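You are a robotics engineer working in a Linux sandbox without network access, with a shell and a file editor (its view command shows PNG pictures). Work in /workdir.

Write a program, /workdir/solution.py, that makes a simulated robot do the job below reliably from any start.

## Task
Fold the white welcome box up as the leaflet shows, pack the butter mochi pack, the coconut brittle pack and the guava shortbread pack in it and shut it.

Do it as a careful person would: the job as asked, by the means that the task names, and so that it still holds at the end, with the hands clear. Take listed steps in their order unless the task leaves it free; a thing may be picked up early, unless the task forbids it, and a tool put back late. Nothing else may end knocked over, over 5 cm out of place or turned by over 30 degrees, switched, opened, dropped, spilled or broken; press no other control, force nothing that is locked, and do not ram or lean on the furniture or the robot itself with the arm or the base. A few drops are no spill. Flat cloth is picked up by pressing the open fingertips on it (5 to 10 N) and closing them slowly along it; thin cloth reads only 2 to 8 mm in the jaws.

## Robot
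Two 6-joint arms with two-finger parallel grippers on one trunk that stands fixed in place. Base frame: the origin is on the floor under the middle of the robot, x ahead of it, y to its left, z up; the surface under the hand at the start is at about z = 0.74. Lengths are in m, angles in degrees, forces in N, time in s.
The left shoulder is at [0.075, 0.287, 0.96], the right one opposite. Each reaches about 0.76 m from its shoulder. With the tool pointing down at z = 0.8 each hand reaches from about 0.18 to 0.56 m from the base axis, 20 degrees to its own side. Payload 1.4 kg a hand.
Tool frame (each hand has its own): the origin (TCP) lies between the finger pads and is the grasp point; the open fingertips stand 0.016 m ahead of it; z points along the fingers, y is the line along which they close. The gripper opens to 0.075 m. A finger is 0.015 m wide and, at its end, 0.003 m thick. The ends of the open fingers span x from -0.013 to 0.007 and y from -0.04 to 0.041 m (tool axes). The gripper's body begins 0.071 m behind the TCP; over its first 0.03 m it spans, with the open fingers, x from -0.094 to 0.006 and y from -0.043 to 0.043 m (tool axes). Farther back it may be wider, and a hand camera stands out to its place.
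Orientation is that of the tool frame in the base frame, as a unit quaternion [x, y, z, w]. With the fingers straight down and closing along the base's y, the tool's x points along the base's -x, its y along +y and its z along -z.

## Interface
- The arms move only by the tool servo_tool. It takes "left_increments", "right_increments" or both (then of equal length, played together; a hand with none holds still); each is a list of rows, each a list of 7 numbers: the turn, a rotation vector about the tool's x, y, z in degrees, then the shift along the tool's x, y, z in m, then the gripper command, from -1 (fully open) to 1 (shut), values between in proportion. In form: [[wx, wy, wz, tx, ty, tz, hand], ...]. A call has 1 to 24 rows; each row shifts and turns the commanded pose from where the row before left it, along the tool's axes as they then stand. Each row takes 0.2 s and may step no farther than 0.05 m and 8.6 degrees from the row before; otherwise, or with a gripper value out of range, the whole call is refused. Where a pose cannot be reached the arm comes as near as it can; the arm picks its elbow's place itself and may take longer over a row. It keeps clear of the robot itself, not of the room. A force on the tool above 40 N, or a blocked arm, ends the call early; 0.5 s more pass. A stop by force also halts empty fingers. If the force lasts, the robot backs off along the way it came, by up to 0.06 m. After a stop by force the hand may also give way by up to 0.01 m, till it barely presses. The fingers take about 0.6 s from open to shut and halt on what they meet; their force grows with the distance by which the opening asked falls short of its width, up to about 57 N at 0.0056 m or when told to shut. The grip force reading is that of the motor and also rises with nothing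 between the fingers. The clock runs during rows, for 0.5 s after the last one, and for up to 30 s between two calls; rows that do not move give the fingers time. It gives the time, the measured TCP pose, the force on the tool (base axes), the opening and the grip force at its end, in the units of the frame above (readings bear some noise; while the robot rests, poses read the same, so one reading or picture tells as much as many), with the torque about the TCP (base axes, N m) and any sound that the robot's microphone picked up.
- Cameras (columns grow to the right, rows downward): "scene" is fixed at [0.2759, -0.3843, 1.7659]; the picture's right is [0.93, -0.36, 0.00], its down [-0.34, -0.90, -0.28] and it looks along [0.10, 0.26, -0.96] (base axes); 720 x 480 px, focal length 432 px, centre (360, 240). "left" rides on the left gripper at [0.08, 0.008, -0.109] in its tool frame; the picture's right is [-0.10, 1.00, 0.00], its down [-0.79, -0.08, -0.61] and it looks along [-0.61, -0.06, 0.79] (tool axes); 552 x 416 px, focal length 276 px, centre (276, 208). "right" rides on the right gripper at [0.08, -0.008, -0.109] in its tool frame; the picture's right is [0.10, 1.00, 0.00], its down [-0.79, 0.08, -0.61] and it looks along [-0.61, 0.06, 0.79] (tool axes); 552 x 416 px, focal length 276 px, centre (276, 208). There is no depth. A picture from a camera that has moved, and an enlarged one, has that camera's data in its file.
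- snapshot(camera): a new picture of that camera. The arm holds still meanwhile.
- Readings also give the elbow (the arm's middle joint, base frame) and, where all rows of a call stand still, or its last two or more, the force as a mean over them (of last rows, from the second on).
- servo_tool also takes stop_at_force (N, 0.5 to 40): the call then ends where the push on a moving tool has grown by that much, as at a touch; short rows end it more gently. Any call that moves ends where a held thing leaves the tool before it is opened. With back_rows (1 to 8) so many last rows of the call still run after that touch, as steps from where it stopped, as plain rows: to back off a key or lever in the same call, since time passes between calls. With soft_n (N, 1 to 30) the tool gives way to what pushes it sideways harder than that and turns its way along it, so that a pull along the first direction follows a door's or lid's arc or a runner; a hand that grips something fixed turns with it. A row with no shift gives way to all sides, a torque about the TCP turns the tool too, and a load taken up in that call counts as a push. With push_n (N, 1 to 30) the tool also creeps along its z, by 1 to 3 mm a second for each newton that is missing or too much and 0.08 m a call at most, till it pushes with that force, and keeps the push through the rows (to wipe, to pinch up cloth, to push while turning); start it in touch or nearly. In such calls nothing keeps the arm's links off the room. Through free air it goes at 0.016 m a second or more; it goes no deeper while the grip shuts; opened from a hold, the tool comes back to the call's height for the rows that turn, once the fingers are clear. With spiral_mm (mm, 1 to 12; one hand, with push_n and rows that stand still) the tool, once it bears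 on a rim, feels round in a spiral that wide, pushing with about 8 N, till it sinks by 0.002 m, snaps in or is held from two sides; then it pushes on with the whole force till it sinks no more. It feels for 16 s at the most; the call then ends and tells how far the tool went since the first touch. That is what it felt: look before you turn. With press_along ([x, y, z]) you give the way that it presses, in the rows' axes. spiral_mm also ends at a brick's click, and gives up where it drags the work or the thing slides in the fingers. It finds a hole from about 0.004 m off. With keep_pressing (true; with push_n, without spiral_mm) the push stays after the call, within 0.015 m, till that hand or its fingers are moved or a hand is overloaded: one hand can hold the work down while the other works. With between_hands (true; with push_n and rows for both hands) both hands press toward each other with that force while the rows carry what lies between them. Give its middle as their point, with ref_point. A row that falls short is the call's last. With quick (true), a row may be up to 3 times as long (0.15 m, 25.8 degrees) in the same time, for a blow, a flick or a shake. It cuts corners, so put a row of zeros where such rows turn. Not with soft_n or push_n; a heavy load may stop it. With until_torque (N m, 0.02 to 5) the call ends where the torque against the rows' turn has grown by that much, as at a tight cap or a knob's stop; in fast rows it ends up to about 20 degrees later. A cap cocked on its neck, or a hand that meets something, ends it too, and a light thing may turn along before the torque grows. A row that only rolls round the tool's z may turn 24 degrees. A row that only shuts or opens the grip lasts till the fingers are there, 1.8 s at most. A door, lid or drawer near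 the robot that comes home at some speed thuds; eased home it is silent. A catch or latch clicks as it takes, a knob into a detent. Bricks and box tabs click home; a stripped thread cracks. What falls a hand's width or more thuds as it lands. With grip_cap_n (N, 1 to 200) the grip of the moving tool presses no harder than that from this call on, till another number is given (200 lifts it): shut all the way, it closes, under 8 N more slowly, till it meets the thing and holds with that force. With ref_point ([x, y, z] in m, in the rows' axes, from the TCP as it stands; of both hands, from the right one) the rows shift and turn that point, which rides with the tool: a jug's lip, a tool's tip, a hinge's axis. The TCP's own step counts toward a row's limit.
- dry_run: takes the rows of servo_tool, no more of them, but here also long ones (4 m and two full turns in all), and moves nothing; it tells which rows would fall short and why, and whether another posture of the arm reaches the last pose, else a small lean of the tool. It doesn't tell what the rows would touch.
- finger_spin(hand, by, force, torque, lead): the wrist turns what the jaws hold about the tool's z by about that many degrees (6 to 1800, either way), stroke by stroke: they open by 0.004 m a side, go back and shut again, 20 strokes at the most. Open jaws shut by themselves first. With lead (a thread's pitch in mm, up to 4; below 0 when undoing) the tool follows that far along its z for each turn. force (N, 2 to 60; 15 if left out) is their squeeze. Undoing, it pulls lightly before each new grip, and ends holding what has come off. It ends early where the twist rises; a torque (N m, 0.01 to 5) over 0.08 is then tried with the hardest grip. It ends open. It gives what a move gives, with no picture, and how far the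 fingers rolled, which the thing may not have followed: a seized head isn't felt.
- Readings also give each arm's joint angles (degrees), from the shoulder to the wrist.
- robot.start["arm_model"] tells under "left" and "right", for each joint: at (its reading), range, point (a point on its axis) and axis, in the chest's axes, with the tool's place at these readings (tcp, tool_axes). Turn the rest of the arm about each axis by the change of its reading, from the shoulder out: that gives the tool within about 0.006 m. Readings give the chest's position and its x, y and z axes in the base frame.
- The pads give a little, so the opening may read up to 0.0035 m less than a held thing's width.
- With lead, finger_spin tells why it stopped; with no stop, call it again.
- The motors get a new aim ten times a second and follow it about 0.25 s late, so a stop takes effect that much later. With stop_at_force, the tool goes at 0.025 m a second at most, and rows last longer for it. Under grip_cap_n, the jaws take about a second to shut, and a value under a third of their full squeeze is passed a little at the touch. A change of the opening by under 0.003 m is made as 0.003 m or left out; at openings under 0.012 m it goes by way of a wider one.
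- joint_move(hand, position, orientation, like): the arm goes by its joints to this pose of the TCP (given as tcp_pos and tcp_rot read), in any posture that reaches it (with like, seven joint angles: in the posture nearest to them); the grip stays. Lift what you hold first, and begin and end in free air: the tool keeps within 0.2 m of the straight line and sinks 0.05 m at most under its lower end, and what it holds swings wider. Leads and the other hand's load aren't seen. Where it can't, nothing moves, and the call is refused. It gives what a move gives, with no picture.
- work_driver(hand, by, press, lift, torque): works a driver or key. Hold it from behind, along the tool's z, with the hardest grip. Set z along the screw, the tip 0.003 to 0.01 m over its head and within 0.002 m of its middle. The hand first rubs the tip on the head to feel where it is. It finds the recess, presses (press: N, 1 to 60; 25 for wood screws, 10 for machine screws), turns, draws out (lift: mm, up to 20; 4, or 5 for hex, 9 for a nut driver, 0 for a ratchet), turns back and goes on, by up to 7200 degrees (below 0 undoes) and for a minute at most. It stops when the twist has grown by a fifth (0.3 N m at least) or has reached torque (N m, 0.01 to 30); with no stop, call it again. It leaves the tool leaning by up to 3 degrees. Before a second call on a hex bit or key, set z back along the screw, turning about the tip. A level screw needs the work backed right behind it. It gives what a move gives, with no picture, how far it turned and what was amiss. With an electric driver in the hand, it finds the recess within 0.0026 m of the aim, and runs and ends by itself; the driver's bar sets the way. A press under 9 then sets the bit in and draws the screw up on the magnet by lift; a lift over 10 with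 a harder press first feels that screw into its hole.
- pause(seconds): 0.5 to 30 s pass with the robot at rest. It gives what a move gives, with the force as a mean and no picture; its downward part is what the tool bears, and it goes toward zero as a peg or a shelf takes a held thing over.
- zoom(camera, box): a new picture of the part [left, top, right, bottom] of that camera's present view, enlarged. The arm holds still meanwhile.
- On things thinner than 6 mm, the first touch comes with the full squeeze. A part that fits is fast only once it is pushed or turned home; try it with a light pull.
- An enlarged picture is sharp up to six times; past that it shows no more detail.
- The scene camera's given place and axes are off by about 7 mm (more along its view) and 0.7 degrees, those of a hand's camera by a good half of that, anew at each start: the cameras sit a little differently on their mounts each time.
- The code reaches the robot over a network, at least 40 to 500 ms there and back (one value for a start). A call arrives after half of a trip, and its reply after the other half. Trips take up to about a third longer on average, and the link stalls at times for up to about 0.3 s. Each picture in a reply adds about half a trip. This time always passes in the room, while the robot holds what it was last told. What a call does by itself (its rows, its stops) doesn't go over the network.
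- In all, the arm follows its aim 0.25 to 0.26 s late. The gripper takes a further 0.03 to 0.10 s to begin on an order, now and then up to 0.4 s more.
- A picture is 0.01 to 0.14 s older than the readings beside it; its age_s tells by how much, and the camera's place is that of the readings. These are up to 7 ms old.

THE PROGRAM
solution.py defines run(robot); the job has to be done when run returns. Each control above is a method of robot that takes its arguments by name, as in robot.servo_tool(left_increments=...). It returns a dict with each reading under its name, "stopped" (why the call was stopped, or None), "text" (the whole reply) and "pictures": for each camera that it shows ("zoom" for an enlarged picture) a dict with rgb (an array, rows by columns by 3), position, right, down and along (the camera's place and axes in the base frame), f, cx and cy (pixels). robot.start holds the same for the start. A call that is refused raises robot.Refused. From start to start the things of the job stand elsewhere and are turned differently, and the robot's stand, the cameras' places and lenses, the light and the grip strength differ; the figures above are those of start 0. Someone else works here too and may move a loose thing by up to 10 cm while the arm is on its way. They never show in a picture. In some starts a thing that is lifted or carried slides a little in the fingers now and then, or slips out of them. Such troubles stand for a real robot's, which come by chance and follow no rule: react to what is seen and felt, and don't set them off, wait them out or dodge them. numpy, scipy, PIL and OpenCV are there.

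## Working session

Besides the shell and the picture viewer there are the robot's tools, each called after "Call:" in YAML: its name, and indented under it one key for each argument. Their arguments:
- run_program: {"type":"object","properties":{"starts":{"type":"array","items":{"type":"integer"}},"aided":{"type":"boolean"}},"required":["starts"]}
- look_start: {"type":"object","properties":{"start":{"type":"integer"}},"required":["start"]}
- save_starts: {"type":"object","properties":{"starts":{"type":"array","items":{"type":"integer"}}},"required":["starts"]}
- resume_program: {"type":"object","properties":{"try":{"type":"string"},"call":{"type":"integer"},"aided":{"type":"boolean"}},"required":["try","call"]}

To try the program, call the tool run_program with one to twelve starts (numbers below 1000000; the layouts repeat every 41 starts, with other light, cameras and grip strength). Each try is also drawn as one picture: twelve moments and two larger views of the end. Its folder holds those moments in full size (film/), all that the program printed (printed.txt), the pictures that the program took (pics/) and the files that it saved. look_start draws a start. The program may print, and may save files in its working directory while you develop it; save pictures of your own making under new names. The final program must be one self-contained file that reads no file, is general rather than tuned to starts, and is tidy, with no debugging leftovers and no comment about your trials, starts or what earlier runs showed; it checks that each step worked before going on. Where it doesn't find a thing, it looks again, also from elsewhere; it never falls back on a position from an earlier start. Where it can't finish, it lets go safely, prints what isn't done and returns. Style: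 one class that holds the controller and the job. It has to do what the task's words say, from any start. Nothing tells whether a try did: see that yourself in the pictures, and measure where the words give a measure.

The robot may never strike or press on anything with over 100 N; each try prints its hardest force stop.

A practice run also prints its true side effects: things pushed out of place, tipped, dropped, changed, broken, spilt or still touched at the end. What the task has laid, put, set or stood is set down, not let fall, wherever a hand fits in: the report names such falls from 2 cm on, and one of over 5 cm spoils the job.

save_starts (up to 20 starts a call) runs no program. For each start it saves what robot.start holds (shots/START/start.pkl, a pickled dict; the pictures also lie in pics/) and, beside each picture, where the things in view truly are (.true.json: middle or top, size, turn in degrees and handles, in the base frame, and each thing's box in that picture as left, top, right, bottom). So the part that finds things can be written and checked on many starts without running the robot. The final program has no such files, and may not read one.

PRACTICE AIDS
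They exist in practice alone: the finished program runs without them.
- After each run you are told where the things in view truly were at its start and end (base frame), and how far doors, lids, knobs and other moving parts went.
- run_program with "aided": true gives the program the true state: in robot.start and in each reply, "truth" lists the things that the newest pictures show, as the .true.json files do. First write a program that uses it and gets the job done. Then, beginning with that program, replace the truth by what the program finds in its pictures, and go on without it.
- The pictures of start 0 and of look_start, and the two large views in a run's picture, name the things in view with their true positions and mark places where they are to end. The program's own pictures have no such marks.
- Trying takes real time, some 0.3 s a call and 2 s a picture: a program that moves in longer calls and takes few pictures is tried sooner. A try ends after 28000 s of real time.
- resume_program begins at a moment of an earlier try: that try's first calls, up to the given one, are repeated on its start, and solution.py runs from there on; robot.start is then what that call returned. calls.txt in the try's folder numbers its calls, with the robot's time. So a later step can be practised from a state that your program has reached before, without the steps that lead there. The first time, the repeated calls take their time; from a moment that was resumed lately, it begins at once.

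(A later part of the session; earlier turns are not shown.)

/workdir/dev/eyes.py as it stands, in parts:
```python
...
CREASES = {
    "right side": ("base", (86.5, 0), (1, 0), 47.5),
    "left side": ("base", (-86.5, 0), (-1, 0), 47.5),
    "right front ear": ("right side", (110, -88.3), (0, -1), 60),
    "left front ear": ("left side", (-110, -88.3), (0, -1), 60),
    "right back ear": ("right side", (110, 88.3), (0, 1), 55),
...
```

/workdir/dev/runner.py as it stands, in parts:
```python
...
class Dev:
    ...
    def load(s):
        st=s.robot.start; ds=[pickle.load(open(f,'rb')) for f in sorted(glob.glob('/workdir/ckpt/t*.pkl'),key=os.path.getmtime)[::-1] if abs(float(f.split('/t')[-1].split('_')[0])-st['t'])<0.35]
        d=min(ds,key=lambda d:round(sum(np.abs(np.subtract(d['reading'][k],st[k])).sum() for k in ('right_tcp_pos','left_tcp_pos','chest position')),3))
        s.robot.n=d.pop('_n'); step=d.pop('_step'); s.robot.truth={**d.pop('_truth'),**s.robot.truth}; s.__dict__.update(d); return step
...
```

```bash
cd /workdir; cut -c1-520 runs/084_start5/log.txt | head -16; echo; cut -c1-420 runs/084_start2/log.txt | head -50
```

```text
   blank [ 502.6 -187.4  169.7] 0.8132454765417696; 
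== find_blank [4] t10 [0.519, -0.19] 170.0  
0.92 0.92 0.91 0.87 0.84 0.93 0.92 0.91 0.88 0.93 0.85 0.84 0.87 0.93 0.89 
== calibrate [41] t103 [0.519, -0.19] 170.0  
 Pc(570,186,171)e(-6,3,0) Pg(576,86,172)e(-6,3,0) Pc(569,188,170)e(-7,5,0) Pg(575,89,172)e(-7,6,0) Pb(424,140,0)e(-6,6,0)   row -0.19008437735848546;   Lr 0.88 (-3,0,0.8);1/1/2/0/0:0/w75/F25<-66,2,6>   Lr 0.87 (-5,1,0.9);  Lr 0.86 (-5,0,0.7);1/0/1/1/   right side (0, -1) ease 4.5 up 1.3; -3:0/w61/F16 -3:0/w61/F19 -3:0/w61/F23 -3:0/w53/F21 -3:1/w52/F26 -3:1/w51/F26 99:36/w43/F24 <2,0,0>  Lr 0.83 (-5,-0,0.4) rs=13-1;
  Lr 0.86 (-5,-2,0.4);1/1/1/1/   right side (0, -1) ease 4.6 up 1.2; 0:13/w74/F20 0:13/w74/F23 0:13/w74/F24 0:13/w65/F23 0:14/w63/F23 0:14/w63/F25 99:50/w47/F20<5,-1,0>   Lr 0.81 (-4,-0,-0.1) rs=25-3;
  Lr 0.87 (-5,-2,-0.2);1/0/0/1/   right side (0, -1) ease 4.5 up 1.2; 0:25/w74/F18 0:25/w74/F21 0:25/w74/F24 0:25/w65/F22 0:26/w60/F23 0:27/w60/F27 99:75/w42/F21<3,0,-1>   Lr 0.80 (-4,0,0.7) rs=41-3;
  Lr 0.85 (-4,-2,0.6);0/1/1/0/   right side (0, -1) ease 4.5 up 1.4; 0:41/w75/F20 0:41/w75/F21 0:41/w75/F20 14:58/w57/F26 23:71/w53/F25 32:82/w50/F24 32:92/w40/F23<2,0,0> 32:106/w28/F24 32:120/w17/F24 32:129/w12/F22 32:129/w12/F22 99:129/w12/F22<2,0,0>   Lr 0.80 (-4,0,0.7) rs=76-2;
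  Lr 0.86 (-4,1,0.8);1/1/0/0/   right side (0, 1) ease 4.1 up 0.9; 0:76/w75/F19 0:76/w75/F23 0:76/w75/F23 10:76/w74/F23 17:76/w74/F24 23:80/w69/F25 29:91/w63/F24 32:101/w56/F25 32:117/w42/F24 32:134/w33/F22 32:140/w25/F23<3,0,0> 154:126/w23/F4<20,-2,-2> 164:97/w15/F6<39,-9,-4> 164:97/w12/F17 164:92/w12/F20 164:92/w12/F25 164:92/w12/F27 164:92/w12/F28 164:92/w12/F27 99:92/w12/F28 <-11,3,1>  Lr 0.85 (-4,1,1.0) rs=78+4;
  Lr 0.86 (-4,-1,0.7);1/0/1/0/   right side (24, 1) ease 2.9 up -0.2; 0:78/w75/F20<2,1,0> 0:78/w75/F22 0:78/w75/F22 10:78/w75/F22 15:78/w74/F23 21:80/w74/F24 26:90/w68/F25 31:101/w61/F23 32:113/w51/F24 32:126/w41/F22 32:139/w33/F23 150:126/w29/F3<18,-4,-1> 164:111/w23/F8<14,-3,0> 164:112/w20/F20<2,0,0> 164:109/w20/F21 164:109/w20/F30 164:109/w20/F29 164:109/w20/F29 164:109/w20/F30 99:109/w20/F29   Lr 0.87 (-4,0,0.9) rs=81+5;
  Lr 0.89 (-4,0,0.9);1/1/0/1/   right side (12, 1) ease -47.1 up -0.4; 0:80/w75/F22 0:80/w75/F24 0:80/w75/F24 9:80/w75/F23 15:80/w74/F24 20:83/w74/F25 25:86/w74/F27  >>280 stopped in row 2 (right hand): the force on the tool passed its limit at 40 N 
30:95/w65/F4  >>281 right : row 1 (row 1: joint 4 at its end ; short by 0.027 m and 4.0 degrees)
32:99/w55/F2<2,0,-1> 32:105/w44/F3 32:110/w36/F3 146:122/w32/F6<15,-1,3> 154:126/w28/F17 161:135/w25/F20 164:136/w23/F27 164:136/w23/F31 164:137/w23/F32 164:137/w23/F31 164:137/w23/F30 99:137/w23/F30 <4,0,0>  Lr 0.86 (-3,2,0.7) rs=80-0;
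FAIL the right side would not fold up

   blank [463.  -99.9 169. ] 0.8629980280417193; 
== find_blank [4] t12 [0.478, -0.1] 169.0  
0.90 0.90 0.88 0.82 0.84 0.90 0.91 0.90 0.87 0.89 0.83 0.91 0.86 0.84 0.91 0.90 
== calibrate [41] t124 [0.478, -0.1] 169.0  
 Pg(528,145,2)e(0,0,0) Pc(610,227,161)e(0,-1,0) Pg(526,145,2)e(-2,0,0) Pb(442,217,178)e(-2,0,0) Pc(607,226,160)e(-3,-2,0)   row -0.10231704423389804;   Lr 0.87 (2,-2,-0.1);1/0/1/1/0:0/w75/F25<-32,0,4>   Lr 0.68 (-1,1,0.4);  Lr 0.83 (2,1,0.0);1/1/1/1/   right side (0, -1) ease 4.5 up 0.6; -3:0/w61/F18 -3:0/w61/F20 -3:0/w61/F21 -3:0/w52/F21 -3:0/w51/F23 99:36/w44/F22 <2,0,0>  Lr 0.79 (3,0,-0.3) rs=14-2;
  Lr 0.82 (3,1,-0.2);1/0/1/1/   right side (12, -1) ease 4.0 up -0.0; 0:14/w75/F17 0:14/w75/F18 0:14/w75/F23 0:14/w66/F21 0:15/w62/F25 0:16/w61/F26 99:51/w46/F19<6,-1,-1>   Lr 0.78 (4,-1,0.2) rs=26-4;
  Lr 0.82 (3,-0,0.5);1/1/2/1/   right side (12, -1) ease 4.0 up -0.1; 0:26/w75/F17 0:26/w75/F20 0:26/w75/F22 0:26/w66/F21 0:27/w62/F25 0:28/w61/F26 99:86/w42/F24   Lr 0.78 (3,-0,0.4) rs=48-4;
  Lr 0.81 (2,0,0.0);1/1/0/1/   right side (12, -1) ease 4.0 up -0.0; 0:48/w75/F17 0:48/w75/F21 0:48/w75/F22 14:59/w60/F24 22:71/w56/F25 31:82/w52/F24 32:92/w42/F23 32:105/w31/F22 32:118/w20/F24 32:135/w12/F21 32:135/w12/F23 99:135/w12/F22 <2,0,0>  Lr 0.78 (3,0,0.3) rs=80-2;
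  Lr 0.83 (3,-0,0.5);0/1/1/1/   right side (24, -1) ease 3.4 up -0.3; 0:80/w75/F16 0:80/w75/F18 0:80/w75/F20 10:80/w75/F23 16:80/w74/F25 22:80/w74/F26 28:87/w68/F25 32:102/w58/F25 32:115/w47/F22 32:130/w37/F24 32:141/w29/F24 148:127/w25/F1<17,0,0> 163:130/w21/F5<6,0,0> 164:109/w16/F17<15,-4,-2> 164:105/w16/F20 164:105/w16/F28 164:105/w16/F29 164:105/w16/F27 164:105/w16/F28 99:105/w16/F29   Lr 0.79 (2,-1,-0.1) rs=82+1
  Lr 0.77 (2,-2,-0.1) rs=82+10;1/1/1/1/<-97,1,10>  Lr 0.77 (3,1,0.0) rs=82+10;  Lr 0.66 (3,-3,-0.1) rs=82+10;0/1/1/1/   left side (0, 1) ease 4.1 up -1.2; -3:0/w60/F24 -3:0/w60/F23 -3:0/w60/F24 -3:0/w52/F23 -3:1/w52/F24 99:16/w38/F19<-5,0,0>   Lr 0.52 (3,-2,0.2) rs=82+10 ls=16-0;  Lr 0.81 (3,-2,0.0) rs=82+10 ls=16+2;
  Lr 0.67 (3,-1,0.3) rs=82+10;1/1/0/1/   left side (0, 1) ease 4.3 up -0.9; 0:16/w75/F22 0:16/w75/F23 0:16/w75/F23 0:16/w66/F23 0:18/w66/F26 99:61/w42/F19<-19,-5,2>   Lr 0.52 (-7,-3,0.4) rs=81+10 ls=34-36;  Lr 0.85 (3,-2,0.3) rs=81+11 ls=34-2;
  Lr 0.63 (2,-1,0.6) rs=81+11;1/1/1/0/   left side (0, 1) ease 4.3 up -0.7; 0:34/w75/F20 0:34/w75/F21 0:34/w75/F23 0:34/w66/F23 0:46/w57/F25 0:59/w48/F26 0:70/w40/F25 0:81/w31/F24 0:90/w25/F24 99:128/w21/F18   Lr 0.68 (-6,-3,0.4) rs=81+11 ls=74-12;
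  Lr 0.75 (-6,-1,0.5) rs=81+10 ls=74-12;1/1/1/0/   left side (0, 1) ease 4.4 up -0.3; 0:74/w75/F20 0:74/w75/F21 0:74/w75/F22 12:74/w70/F24 19:83/w67/F22 26:94/w62/F21 33:104/w56/F23 40:115/w48/F20 44:127/w39/F20  >>360 stopped in row 2 (right hand): the held thing left the tool
44:128/w28/F6<-4,0,0> 44:142/w20/F29<-3,-1,-1> 99:152/w18/F25 <-9,-7,1>  Lr 0.67 (-7,-2,0.5) rs=81+10 ls=90-12 lfe=-24+24 lbe=-24+24;
  Lr 0.71 (-6,-1,0.5) rs=81+10 ls=90-11 lfe=-24+24 lbe=-24+24;1/2/1/1/   left side (0, 1) ease 4.4 up -0.9; 0:90/w75/F35 0:90/w75/F34 0:90/w75/F30 10:90/w74/F30 16:90/w74/F27 22:94/w74/F26 28:104/w68/F24 33:117/w58/F23 37:126/w51/F19<-4,-1,1> 41:140/w40/F20<-2,-1,0> 42:149/w32/F22 164:160/w24/F6<-3,-2,0> 164:162/w16/F26<-2,0,-1> 164:163/w16/F26 164:163/w16/F29 164:163/w16/F29 164:163/w16/F29 164:163/w16/F30 164:163/w
  Lr 0.62 (1,1,-0.7) rs=81+10 lfe=-45+45 lbe=-45+45;2/1/1/1/<73,23,-2>  Lr 0.61 (-2,-2,-0.4) rs=82+5 ls=97-6 lfe=-45+45 lbe=-45+45;  Lr 0.60 (-2,1,-0.1) ls=97-6 lfe=-45+45 lbe=-45+45;2/1/1/2/  Lr 0.64 (-2,-1,-1.3) lfe=-45+45 lbe=-45+45;  Lr 0.65 (-1,1,-1.0) lfe=-45+45 lbe=-45+45;1/0/1/1/  Lr 0.72 (1,-0,-0.2) lfe=-45+45 lbe=-45+45;
== fold_sides [455] t772 [0.423, -0.099] 180.0  lbe=-45 lfe=-45 ls=97 rs=82
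  Ll 0.70 (1,-4,-0.4) lfe=-45+45 lbe=-45+45;1/1/1/1/0:82/w0/F22   Lr 0.80 (4,-3,-0.5) lfe=-45+45 lbe=-45+45;1/1/1/0/8 d3 F2; 34 d2 F2; 58 d3 F0; 79 d3 F-0; 103 d1 F1; 129 d1 F2; 157 d1 F-1; 160 d1 F-2; 160 d1 F-2;   Lr 0.69 (3,-3,-0.3) rs=76+5 lfe=-45+45 rbe=89+1 lbe=-45+45;
  Lr 0.74 (3,-4,-0.3) rs=76+5 lfe=-45+45 lbe=-45+45;1/3/1/0/-45 d7 F-3; -45 d6 F-2; -45 d4 F-2; -45 d5 F-1; -45 d3 F1; -45 d3 F2; -45 d3 F2; -45 d3 F1; -45 d3 F-1;   Lr 0.83 (6,-4,-0.6) rs=76+5 lfe=-45+45 lbe=-45+105;
  Lr 0.74 (3,-4,-0.3) rs=76+5 lfe=-45+44 lbe=-45+105;1/1/2/2/-45 d5 F-0; -45 d3 F0; -45 d3 F1; -45 d2 F1; -45 d2 F2; -45 d2 F2;   Lr 0.74 (7,-5,-0.7) rs=76+5 ls=84+6 lfe=-45+44 lbe=-45+107;
  Lr 0.74 (5,-5,-0.4) rs=76+5 lfe=-45+44 lbe=-45+107;1/2/1/2/-45 d4 F-1; -45 d3 F-2; -45 d3 F-0; -45 d2 F2; -45 d2 F2; -45 d2 F2;   Lr 0.81 (4,-3,-0.3) rs=76+5 lfe=-45+44 lbe=-45+109;
  Lr 0.70 (3,-2,-0.1) lfe=-45+44 lbe=-45+109;1/2/1/1/0:76/w0/F29   Ll 0.73 (1,-3,-0.2) lfe=-45+44 lbe=-45+109;0/0/0/1/10 d2 F1; 37 d2 F1; 61 d2 F0; 84 d3 F2; 106 d1 F1; 133 d1 F0; 160 d2 F2; 161 d1 F1; 162 d1 F0;   Ll 0.78 (3,-2,-0.3) rfe=90-88 lfe=-45+44 lbe=-45+109;
  Ll 0.68 (1,-4,-0.3) rfe=90-89 lfe=-45+44 lbe=-45+109;1/0/1/1/90 d0 F3; 90 d1 F1; 90 d1 F1; 90 d1 F1; 111 d1 F1; 135 d2 F1; 161 d1 F2; 162 d1 F0;   Ll 0.78 (3,-1,0.5) rfe=94+2 lfe=-45+44 lbe=-45+109;
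<-2,0,-1>  Ll 0.57 (4,-2,0.3) lfe=-45+44 lbe=-45+109;  Ll 0.72 (5,-2,0.5) lfe=-45+44 lbe=-45+109;2/0/0/1/-45 d4 F-2; -45 d1 F-3; -45 d1 F-2; -45 d2 F0; -45 d2 F1; -45 d2 F2; -45 d1 F1; -45 d1 F1; -45 d2 F0;   Ll 0.82 (4,-2,0.2) lfe=-45+113 lbe=-45+109;
  Ll 0.77 (3,-2,0.1) lfe=-45+113 lbe=-45+109;2/1/0/0/-45 d2 F1; -45 d2 F1; -45 d0 F1; -45 d1 F2; -45 d1 F1; -45 d1 F1;   Ll 0.82 (5,-1,-0.0) lfe=-45+135 lbe=-45+109;

== fold_ears [668] t1081 [0.418, -0.098] 179.0  lbe=-45 lfe=-45 ls=83 rbe=89 rfe=93 rs=78
   pitch 0;   Ll 0.71 (1,-2,-0.1) lfe=-45+135 lbe=-45+109;   pitch 0;   Lr 0.66 (2,1,0.0) lfe=-45+137 lbe=-45+109;1/0/1/1/ [681] t1103 [0.406, -0.104] 179.0 tilt 12 bw=6 lbe=-45 lfe=-44 ls=87 rbe=89 rfe=93 rs=92
0,0,-0,92,87,93,-44 d2 F-1; 0,0,-0,92,87,93,-44 d1 F1; 26,8,7,92,88,93,-44 d4 F-5<1,9,0>; 39,8,7,92,88,93,-44 d2 F-3; 55,7,6,92,88,93,-44 d1 F-2<-1,-3,-1>; 69,7,6,91,88,93,-44 d2 F0<-1,-3,0>;   Ll 0.63 (3,-2,0.2) lfe=-44+136 lbe=-45+109 fw=37+1;
== reach_under [697] t1132 [0.405, -0.1] 178.0  fw=37 lbe=-45 lfe=-44 ls=88 rbe=89 rfe=93 rs=83
  Lr 0.73 (3,-2,0.5) lfe=-44+136 lbe=-45+109;0/1/2/2/0:82/w0/F35    pitch 0;   Ll 0.72 (1,-4,0.3) lfe=-44+135 lbe=-45+109;   pitch 0;    pitch 0; 1/1/1/0/   pitch 0; 47,2,2,82,88,93,-44 d4 F-1; 60,3,3,82,88,93,-44 d2 F-3; 74,4,3,82,88,93,-44 d2 F0; 86,7,5,82,88,93,-59 d2 F2; 92,19,12,82,86,107,-72 d1 F4; 93,48,13,82,85,120,-71 d1 F5; 93,66,12,82,85,120,-71 d3 F4; 93,68,11,82,85,120,-71 d11 F10; 92,73,11,84,85,121,-70
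92,84,11,92,85,123,-70 d42 F15; 0:91,93,0,92,85,114,-69/w9/F20 1:91,93,0,92,85,114,-69/w9/F23 
== roll_front [739] t1194 [0.404, -0.101] 178.0  fw=52 lbe=-45 lfe=-46 ls=85 rbe=89 rfe=94 rs=82 wt=54
<-2,1,0>  Lr 0.42 (9,57,0.1) lfe=-46+136 lbe=-45+109 fw=52+39 wt=54+36 iw=1+84;  Lr 0.59 (3,-2,0.3) lfe=-46+137 lbe=-45+109 fw=52+37 wt=54+36 iw=1+85;1/2/1/3/FAIL the right hand found nothing under it
```

```bash
cd /workdir; for r in 083_start5 083_start6 083_start0 083_start2; do echo $r; grep -E '(right|left) side \(' runs/$r/log.txt | sed 's/.*\(right side (\|left side (\)/\1/' | grep -v '99:[0-9][0-9]/' | cut -c1-330; done; for r in 084_start6 084_start0; do echo $r;  grep -E '(right|left) side \(' runs/$r/log.txt | sed 's/.*\(right side (\|left side (\)/\1/' | tail -4| cut -c1-420; done; sed -n '/def against/,/def fold_ear/p' dev/job.py | head -90
```

```text
083_start5
right side (0, -1) ease 4.5 up 1.4; 0:46/w75/F18 0:46/w75/F20 0:46/w75/F21 14:56/w62/F25 23:68/w58/F27 32:76/w52/F25 32:80/w42/F21<4,0,-1> 32:93/w29/F22<3,-1,0> 32:106/w18/F22<4,0,0> 32:118/w9/F23 32:118/w9/F23 99:118/w9/F23   Lr 0.77 (-5,-1,-0.1) rs=69-1;
right side (0, 1) ease 4.1 up 1.2; 0:69/w75/F17 0:69/w75/F19 0:69/w75/F22 11:69/w74/F27 18:70/w70/F28 25:80/w65/F26 32:92/w58/F25 32:107/w46/F22 32:120/w35/F23 32:137/w27/F23 32:140/w19/F23<4,-2,-1> 99:141/w19/F20   Lr 0.87 (-5,-0,0.0) rs=84+8;
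left side (0, 1) ease 4.4 up 0.9; 0:34/w75/F22<-3,-1,0> 0:34/w75/F23 0:34/w75/F24 0:34/w66/F23 0:46/w58/F25 0:59/w48/F24 0:71/w39/F26 0:82/w30/F24 0:88/w26/F25 99:128/w22/F19   Lr 0.82 (-4,-3,0.4) ls=73-1;
left side (0, 1) ease 4.4 up 1.3; 0:73/w75/F23 0:73/w75/F22 0:73/w75/F24 11:73/w74/F24 17:73/w74/F22 24:81/w68/F20 30:93/w60/F22 36:104/w53/F19 42:115/w45/F22<-2,-1,0> 44:131/w33/F23<-3,0,0>  >>327 stopped in row 2 (right hand): the held thing left the tool
083_start6
right side (0, -1) ease 4.6 up 3.0; -3:0/w60/F17<0,0,0> -3:0/w60/F20 -3:0/w60/F23 -3:0/w51/F25<-3,1,1> -3:0/w50/F26 -3:0/w50/F26  >>60 stopped in row 8 (right hand): the held thing left the tool
right side (0, -1) ease 4.5 up 0.9; 0:51/w74/F29 0:51/w74/F29 0:51/w74/F30 13:63/w64/F29 21:74/w60/F27 30:85/w56/F25 32:99/w46/F25 32:113/w34/F23 32:131/w24/F20<3,0,-1> 32:136/w15/F23<9,-4,-1> 32:138/w12/F22 99:139/w12/F23   Lr 0.81 (4,4,0.2) rs=82-0;
left side (0, 1) ease 4.2 up 0.8; 0:33/w75/F22 0:33/w75/F22 0:33/w75/F23 0:33/w67/F23<2,0,0> 0:38/w58/F25 0:50/w51/F23 0:61/w43/F25 0:72/w34/F25 0:83/w25/F25 99:125/w21/F23   Lr 0.78 (2,2,0.6) ls=71-1;
left side (0, 1) ease 4.3 up 1.0; 0:71/w75/F21<11,2,1> 0:71/w75/F24 0:71/w75/F24 11:71/w74/F26 18:71/w74/F29 24:77/w69/F27 31:92/w59/F25 37:103/w53/F23 43:117/w43/F22 44:132/w31/F24 44:142/w23/F21 99:144/w22/F21   Lr 0.81 (2,3,0.8) ls=85-1 lfe=-7+7 lbe=-7+7;
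083_start0
right side (0, -1) ease 4.6 up 2.1; 0:32/w75/F22 0:32/w75/F23 0:32/w75/F24 0:32/w66/F23 0:39/w58/F23 0:52/w49/F22 0:64/w40/F23 0:75/w32/F24 0:84/w24/F25 99:122/w17/F22   Lr 0.79 (-6,-7,-1.9) rs=70+0;
right side (0, -1) ease 4.0 up 1.4; 0:70/w75/F22 0:70/w75/F24 0:70/w75/F25 11:70/w75/F25 18:71/w74/F25 24:83/w67/F23 31:93/w60/F21 32:108/w49/F20 32:122/w37/F23<2,1,0> 32:138/w28/F26<4,0,-1>  >>190 stopped in row 2 (right hand): the force on the tool passed its limit at 40 N 
left side (0, 1) ease 4.4 up 0.7; 0:44/w75/F28 0:44/w75/F27 0:44/w75/F26 14:54/w59/F28 23:66/w55/F29 32:78/w51/F27 42:88/w46/F21 44:108/w32/F19 44:124/w20/F22<-2,-1,1> 44:136/w10/F22 44:134/w12/F26 99:134/w12/F26   Lr 0.63 (-7,-5,-4.7) ls=79+7;
083_start2
right side (12, -1) ease 4.0 up -0.1; 0:47/w75/F17 0:47/w75/F19 0:47/w75/F20 14:59/w60/F25 23:72/w56/F25 32:85/w51/F27 32:95/w41/F24 32:109/w30/F24 32:124/w18/F24 32:136/w12/F22 32:137/w12/F22 99:137/w12/F22   Lr 0.78 (4,-1,-0.3) rs=81-1;
left side (0, 1) ease 4.3 up -0.5; 0:35/w75/F20 0:35/w75/F21 0:35/w75/F23 0:34/w65/F24 0:47/w58/F25 0:60/w48/F24 0:72/w39/F23 0:84/w29/F25 0:90/w26/F25 99:128/w22/F16<-2,-1,0>   Lr 0.78 (2,-2,0.1) ls=74-2;
left side (0, 1) ease 4.4 up -0.6; 0:74/w75/F22 0:74/w75/F20 0:74/w75/F22 11:74/w74/F23 17:74/w74/F24 24:84/w67/F23 30:95/w61/F20 36:107/w52/F19 42:120/w44/F20 44:133/w33/F20 44:143/w25/F19<-2,-1,0> 99:145/w24/F19   Lr 0.78 (3,-3,0.3) ls=86+8 lfe=-10+10 lbe=-10+10;
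084_start6
right side (0, -1) ease 4.5 up 1.5; 0:51/w75/F21 0:51/w75/F23 0:51/w75/F24 13:60/w64/F26 21:71/w60/F27 29:83/w56/F27 32:92/w50/F26 32:105/w38/F25 32:121/w26/F23 32:138/w18/F22 32:141/w12/F24 99:143/w12/F22 <2,1,0>  Lr 0.81 (3,4,0.5) rs=84+0;
right side (0, -1) ease 4.5 up 1.1; 0:84/w74/F23 0:84/w74/F23 0:84/w74/F24 9:84/w74/F23 15:84/w74/F25 21:84/w74/F26 26:90/w69/F28 30:102/w62/F26 32:114/w52/F26 32:128/w42/F26 32:139/w35/F24 155:136/w32/F5<12,-2,0> 164:138/w24/F10<4,-2,0> 164:138/w22/F15 164:138/w22/F17 164:137/w22/F25 164:137/w22/F27 164:137/w22/F27 164:137/w22/F28 99:137/w22/F28 <6,-3,-1>  Lr 0.86 (4,4,0.8) rs=84+0;
right side (0, -1) ease 4.5 up 1.1; 0:84/w75/F24 0:84/w75/F22 0:84/w75/F23 9:84/w75/F23 15:84/w74/F25 21:84/w74/F27 26:90/w70/F27 30:100/w64/F26 32:115/w52/F24 32:130/w42/F25 32:140/w35/F27 154:136/w31/F2<10,-2,0> 164:138/w24/F11<3,-1,0> 164:139/w22/F16 164:139/w22/F19 164:140/w22/F24 164:139/w22/F28 164:139/w22/F27 164:139/w22/F27 99:139/w22/F27 <4,-3,1>  Lr 0.85 (4,5,0.2) rs=84+0;
right side (12, -1) ease 4.0 up -0.0; 0:84/w75/F21 0:84/w75/F23 0:84/w75/F22 9:84/w74/F23 15:84/w74/F26 21:84/w74/F27 26:91/w70/F28 30:102/w62/F28 32:116/w52/F25 32:129/w42/F25 32:140/w35/F26 153:137/w31/F5<7,-1,0> 161:140/w24/F11<3,0,0> 164:141/w22/F16 164:141/w22/F18 164:140/w22/F23 164:140/w22/F28 164:140/w22/F28 164:140/w22/F28 99:140/w22/F28 <7,-2,1>  Lr 0.86 (3,5,0.7) rs=84-0;
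084_start0
right side (0, -1) ease 4.6 up 2.1; 0:27/w75/F18 0:27/w75/F21 0:27/w75/F24 0:27/w66/F24 0:28/w62/F23 0:29/w60/F26 0:30/w60/F26 99:84/w41/F19   Lr 0.80 (-5,-7,-1.9) rs=47-1;
right side (0, -1) ease 4.6 up 2.1; 0:47/w75/F18 0:47/w75/F22 0:47/w75/F23 13:59/w61/F23<-2,0,0> 22:70/w57/F25 30:81/w54/F23 32:92/w43/F19 32:105/w32/F20 32:117/w22/F18<4,0,-1> 32:128/w13/F19<3,0,1> 32:133/w12/F21 99:134/w11/F22   Lr 0.77 (-5,-8,-2.0) rs=79-1;
right side (0, 1) ease 4.1 up 1.6; 0:79/w75/F17 0:79/w75/F18 0:79/w75/F21 10:79/w75/F22 16:79/w75/F22 22:79/w74/F24 28:86/w68/F22<-2,0,0> 32:101/w57/F21 32:114/w46/F22 32:128/w37/F22 32:138/w29/F22<2,-1,-1> 154:106/w25/F-1<37,-5,-2> 164:93/w18/F11<22,-6,-2> 164:93/w14/F18 164:89/w15/F18 164:89/w14/F26 164:89/w14/F29 164:89/w14/F28 164:89/w14/F28 99:89/w14/F28 <-13,4,2>  Lr 0.81 (-6,-11,-2.1) rs=78+4;
right side (24, 1) ease 3.0 up -0.3; 0:74/w75/F15 0:74/w75/F17 0:74/w75/F22 10:74/w75/F16 15:74/w74/F20 21:77/w74/F23 26:87/w68/F23 31:97/w62/F24 32:112/w50/F23 32:123/w41/F22 32:138/w32/F22 146:134/w29/F3<10,-1,0> 163:110/w24/F7<23,-9,-2> 164:112/w20/F19 164:109/w20/F25 164:109/w20/F29 164:109/w20/F28 164:109/w20/F30 164:109/w20/F31 99:109/w20/F29   Lr 0.82 (-6,-11,-1.5) rs=81+3;
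    def against(self, name, angle, offset, radius, rot, clear=0.0):
        """The pose in which the shut fingers touch a panel's outer face, their tips this far from its crease."""
        hinge, out, along, normal = self.panel(name, **{name: angle})
        points = finger_points() @ rot.T
        points = points[points @ out < (CREASES[name][3] + 1 - radius) * MM + max(0, np.min(points @ out))]
        tip = (hinge + along * offset * MM + out * radius * MM
               - normal * ((CARD / 2 + clear) * MM + np.max(points @ normal)))
        return tip - rot[:, 2] * TIP, rot

    def bend_over(self, name, hand, over, push, towards, offset=50):
        """Pushes a standing panel over and down, so that it springs back to square and no farther."""
        depth = CREASES[name][3]
        offset *= np.sign(self.panel(name)[2] @ towards)
        first = min(self.angle[name], 90)
        angles = np.linspace(first, 135, 4)[1:]

        def pose(angle, rot, clear=0.0):
            return self.against(name, angle, offset, depth - np.interp(angle, (70, 135), (18, 9)), rot, clear)

        rot = self.apart(hand, lambda rot: [pose(first, rot, 9)] + [pose(a, rot) for a in angles], 10)
        self.travel(hand, *pose(first, rot, 9), 0)
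        self.follow(hand, [pose(a, rot) for a in angles], name)
        for share in (0.2, 0.4, 0.6, 0.8, 1):
            angle = 135 + share * (over - 135)
            normal = self.panel(name, **{name: angle})[3]
            force = normal * (8 + share * (push - 8)) + 4 * normal * [1, 1, 0]
            self.move({hand: [self.bearing(hand, *pose(angle, rot), force)]}, count=2)
            self.trace(name, (pose(angle, rot)[0] - self.pose(hand)[0], 0), hand)
        self.move({hand: [pose(a, rot, 4) for a in (135, 110, 90)]}, count=2)
        self.lift(hand)
        self.trace(name, None)

    def push_in(self, name, hand, offset=0.0):
        """Pushes a side wall upright."""
        def pose(angle, rot, clear=0.0):
            return self.against(name, angle, offset, 30, rot, clear)

        rot = self.apart(hand, lambda rot: [pose(70, rot, 9), pose(100, rot)], 10)
        self.travel(hand, *pose(70, rot, 9), 0)
        self.follow(hand, [pose(a, rot) for a in (90, 104)], name)
        self.move({hand: [pose(75, rot, 5)]})
        self.lift(hand)
        self.trace(name, None)

    def withdraw(self, hand):
        """Takes a hand up and out of the other one's way."""
        self.lift(hand, 70)
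        side = 1 if hand == "right" else -1
        p, rot = self.command[hand]
        self.travel(hand, np.r_[self.at(0, side * 220)[:2], 0.88], rot, self.opening[hand])

    def take_wall(self, y=0.0):
        """Grips the side wall that faces the robot from above; gives the TCP's pose."""
        hand = "right"
        p = self.at(88.5, y, 18) + UP * TIP
        rot = max((frame(-UP, self.along(0, side)) for side in (1, -1)), key=lambda rot: self.room(hand, [(p, rot)]))
        self.travel(hand, p + self.along(1, 0) * 6 * MM, rot, 55)
        self.move({hand: [(p, rot, 0)]}, count=6, grip_cap_n=30)
        return p, rot

    def front_pose(self, u, z, lean, width, pitch):
        """The left tool with its inner fingertip u inside the front crease and z over the table."""
        rot = turn(self.along(0, 1), pitch) @ turn(self.along(1, 0), lean) @ frame(-UP, self.along(1, 0))
        inner = np.sign(rot[:, 1] @ self.along(0, 1)) * rot[:, 1]
        return self.at(0, u - 91.5, z) - inner * width / 2 * MM - rot[:, 2] * TIP, rot, width

    def front_way(self, rows):
        """The left tool's poses for rows of front_pose, pitched outward as far as the arm needs to reach them."""
        for pitch in range(0, 44, 4):
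            way = [self.front_pose(*row, pitch) for row in rows]
            if self.room("left", way) > 7:
                break
        self.note("pitch", pitch)
        return way

    def inner_wall(self):
        self.withdraw("left")
        self.lift("right")
        p, rot = self.take_wall(-10)
        hinge, tilt = self.at(0, 91.5), turn(self.along(1, 0), -13)
        self.move({"right": [(hinge + tilt @ (p - hinge) + UP * 3 * MM, tilt @ rot)]}, count=5)
        self.state()
        way = self.front_way([(-114, 36, 55, 0), (-90, 35, 55, 0), (-68, 35, 55, 0)])
        self.travel("left", *way[0])
        self.follow("left", way[1:], "wall top")
        self.move({"right": [(p, rot)]}, count=5)
        self.jaws("right", 40, count=2, grip_cap_n=200)
        self.lift("right")
        self.look()
        self.hold("right", 0, 45, 28)
```

```bash
cd /workdir/dev; cat t_look.py; cat > t_loose.py <<'E'
from dbg import *
import glob,sys,os
from arms import *
class K(Arms):
    def __init__(s): pass
bad=[];n=0
for f in sorted(glob.glob('/workdir/runs/08[3-9]*/look*.pkl')):
    d=pickle.load(open(f,'rb'))
    if not d['loose'] or d['true'] is None: continue
    k=list(CREASES).index(d['loose'][0]); n+=1; e=d['found'][3+k]-d['true'][3+k]
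    if '083' in f: continue
    if abs(e)>5 and d['true'][3+k]>-20: print(f[14:],d['loose'],d['true'][3+k],e.round())
print(n)
E
python t_loose.py
```

```text
import sys,glob; sys.path.insert(0,'/workdir/dev')
from dbg import *
fs=sorted(glob.glob('/workdir/runs/%s*/look*.pkl'%sys.argv[1])); print([f[-8:-4] for f in fs]); ims=[]
for k in sys.argv[2:]:
    d=loadlook([f for f in fs if int(f[-8:-4])==int(k)][0]); sh=d['true'].copy(); sh[:3]=d['found'][:3]
    sh,seen,_=refine(d['view'],sh,np.r_[10,10,4,[.01]*14])
    ims.append(show(seen,sh,'%s %s'%(k,' '.join('%.0f'%a for a in sh[3:] if abs(a)>3))))
sheet(ims,3 if len(ims)>4 else 2)
084_start2/look0219.pkl ('right side',) 82.2 10.0
084_start2/look0298.pkl ('left side',) 34.3 -36.0
084_start2/look0334.pkl ('left side',) 74.1 -12.0
084_start2/look0367.pkl ('left side',) 89.5 -12.0
084_start2/look0407.pkl ('left side',) 97.8 -6.0
084_start2/look0600.pkl ('right front ear',) 90.3 -88.0
084_start5/look0256.pkl ('right side',) 80.6 5.0
111
```

```bash
cd /workdir/dev; python t_look.py 084_start2 219 298 334 367 407 600 >/dev/null
```

```text
(no output)
```

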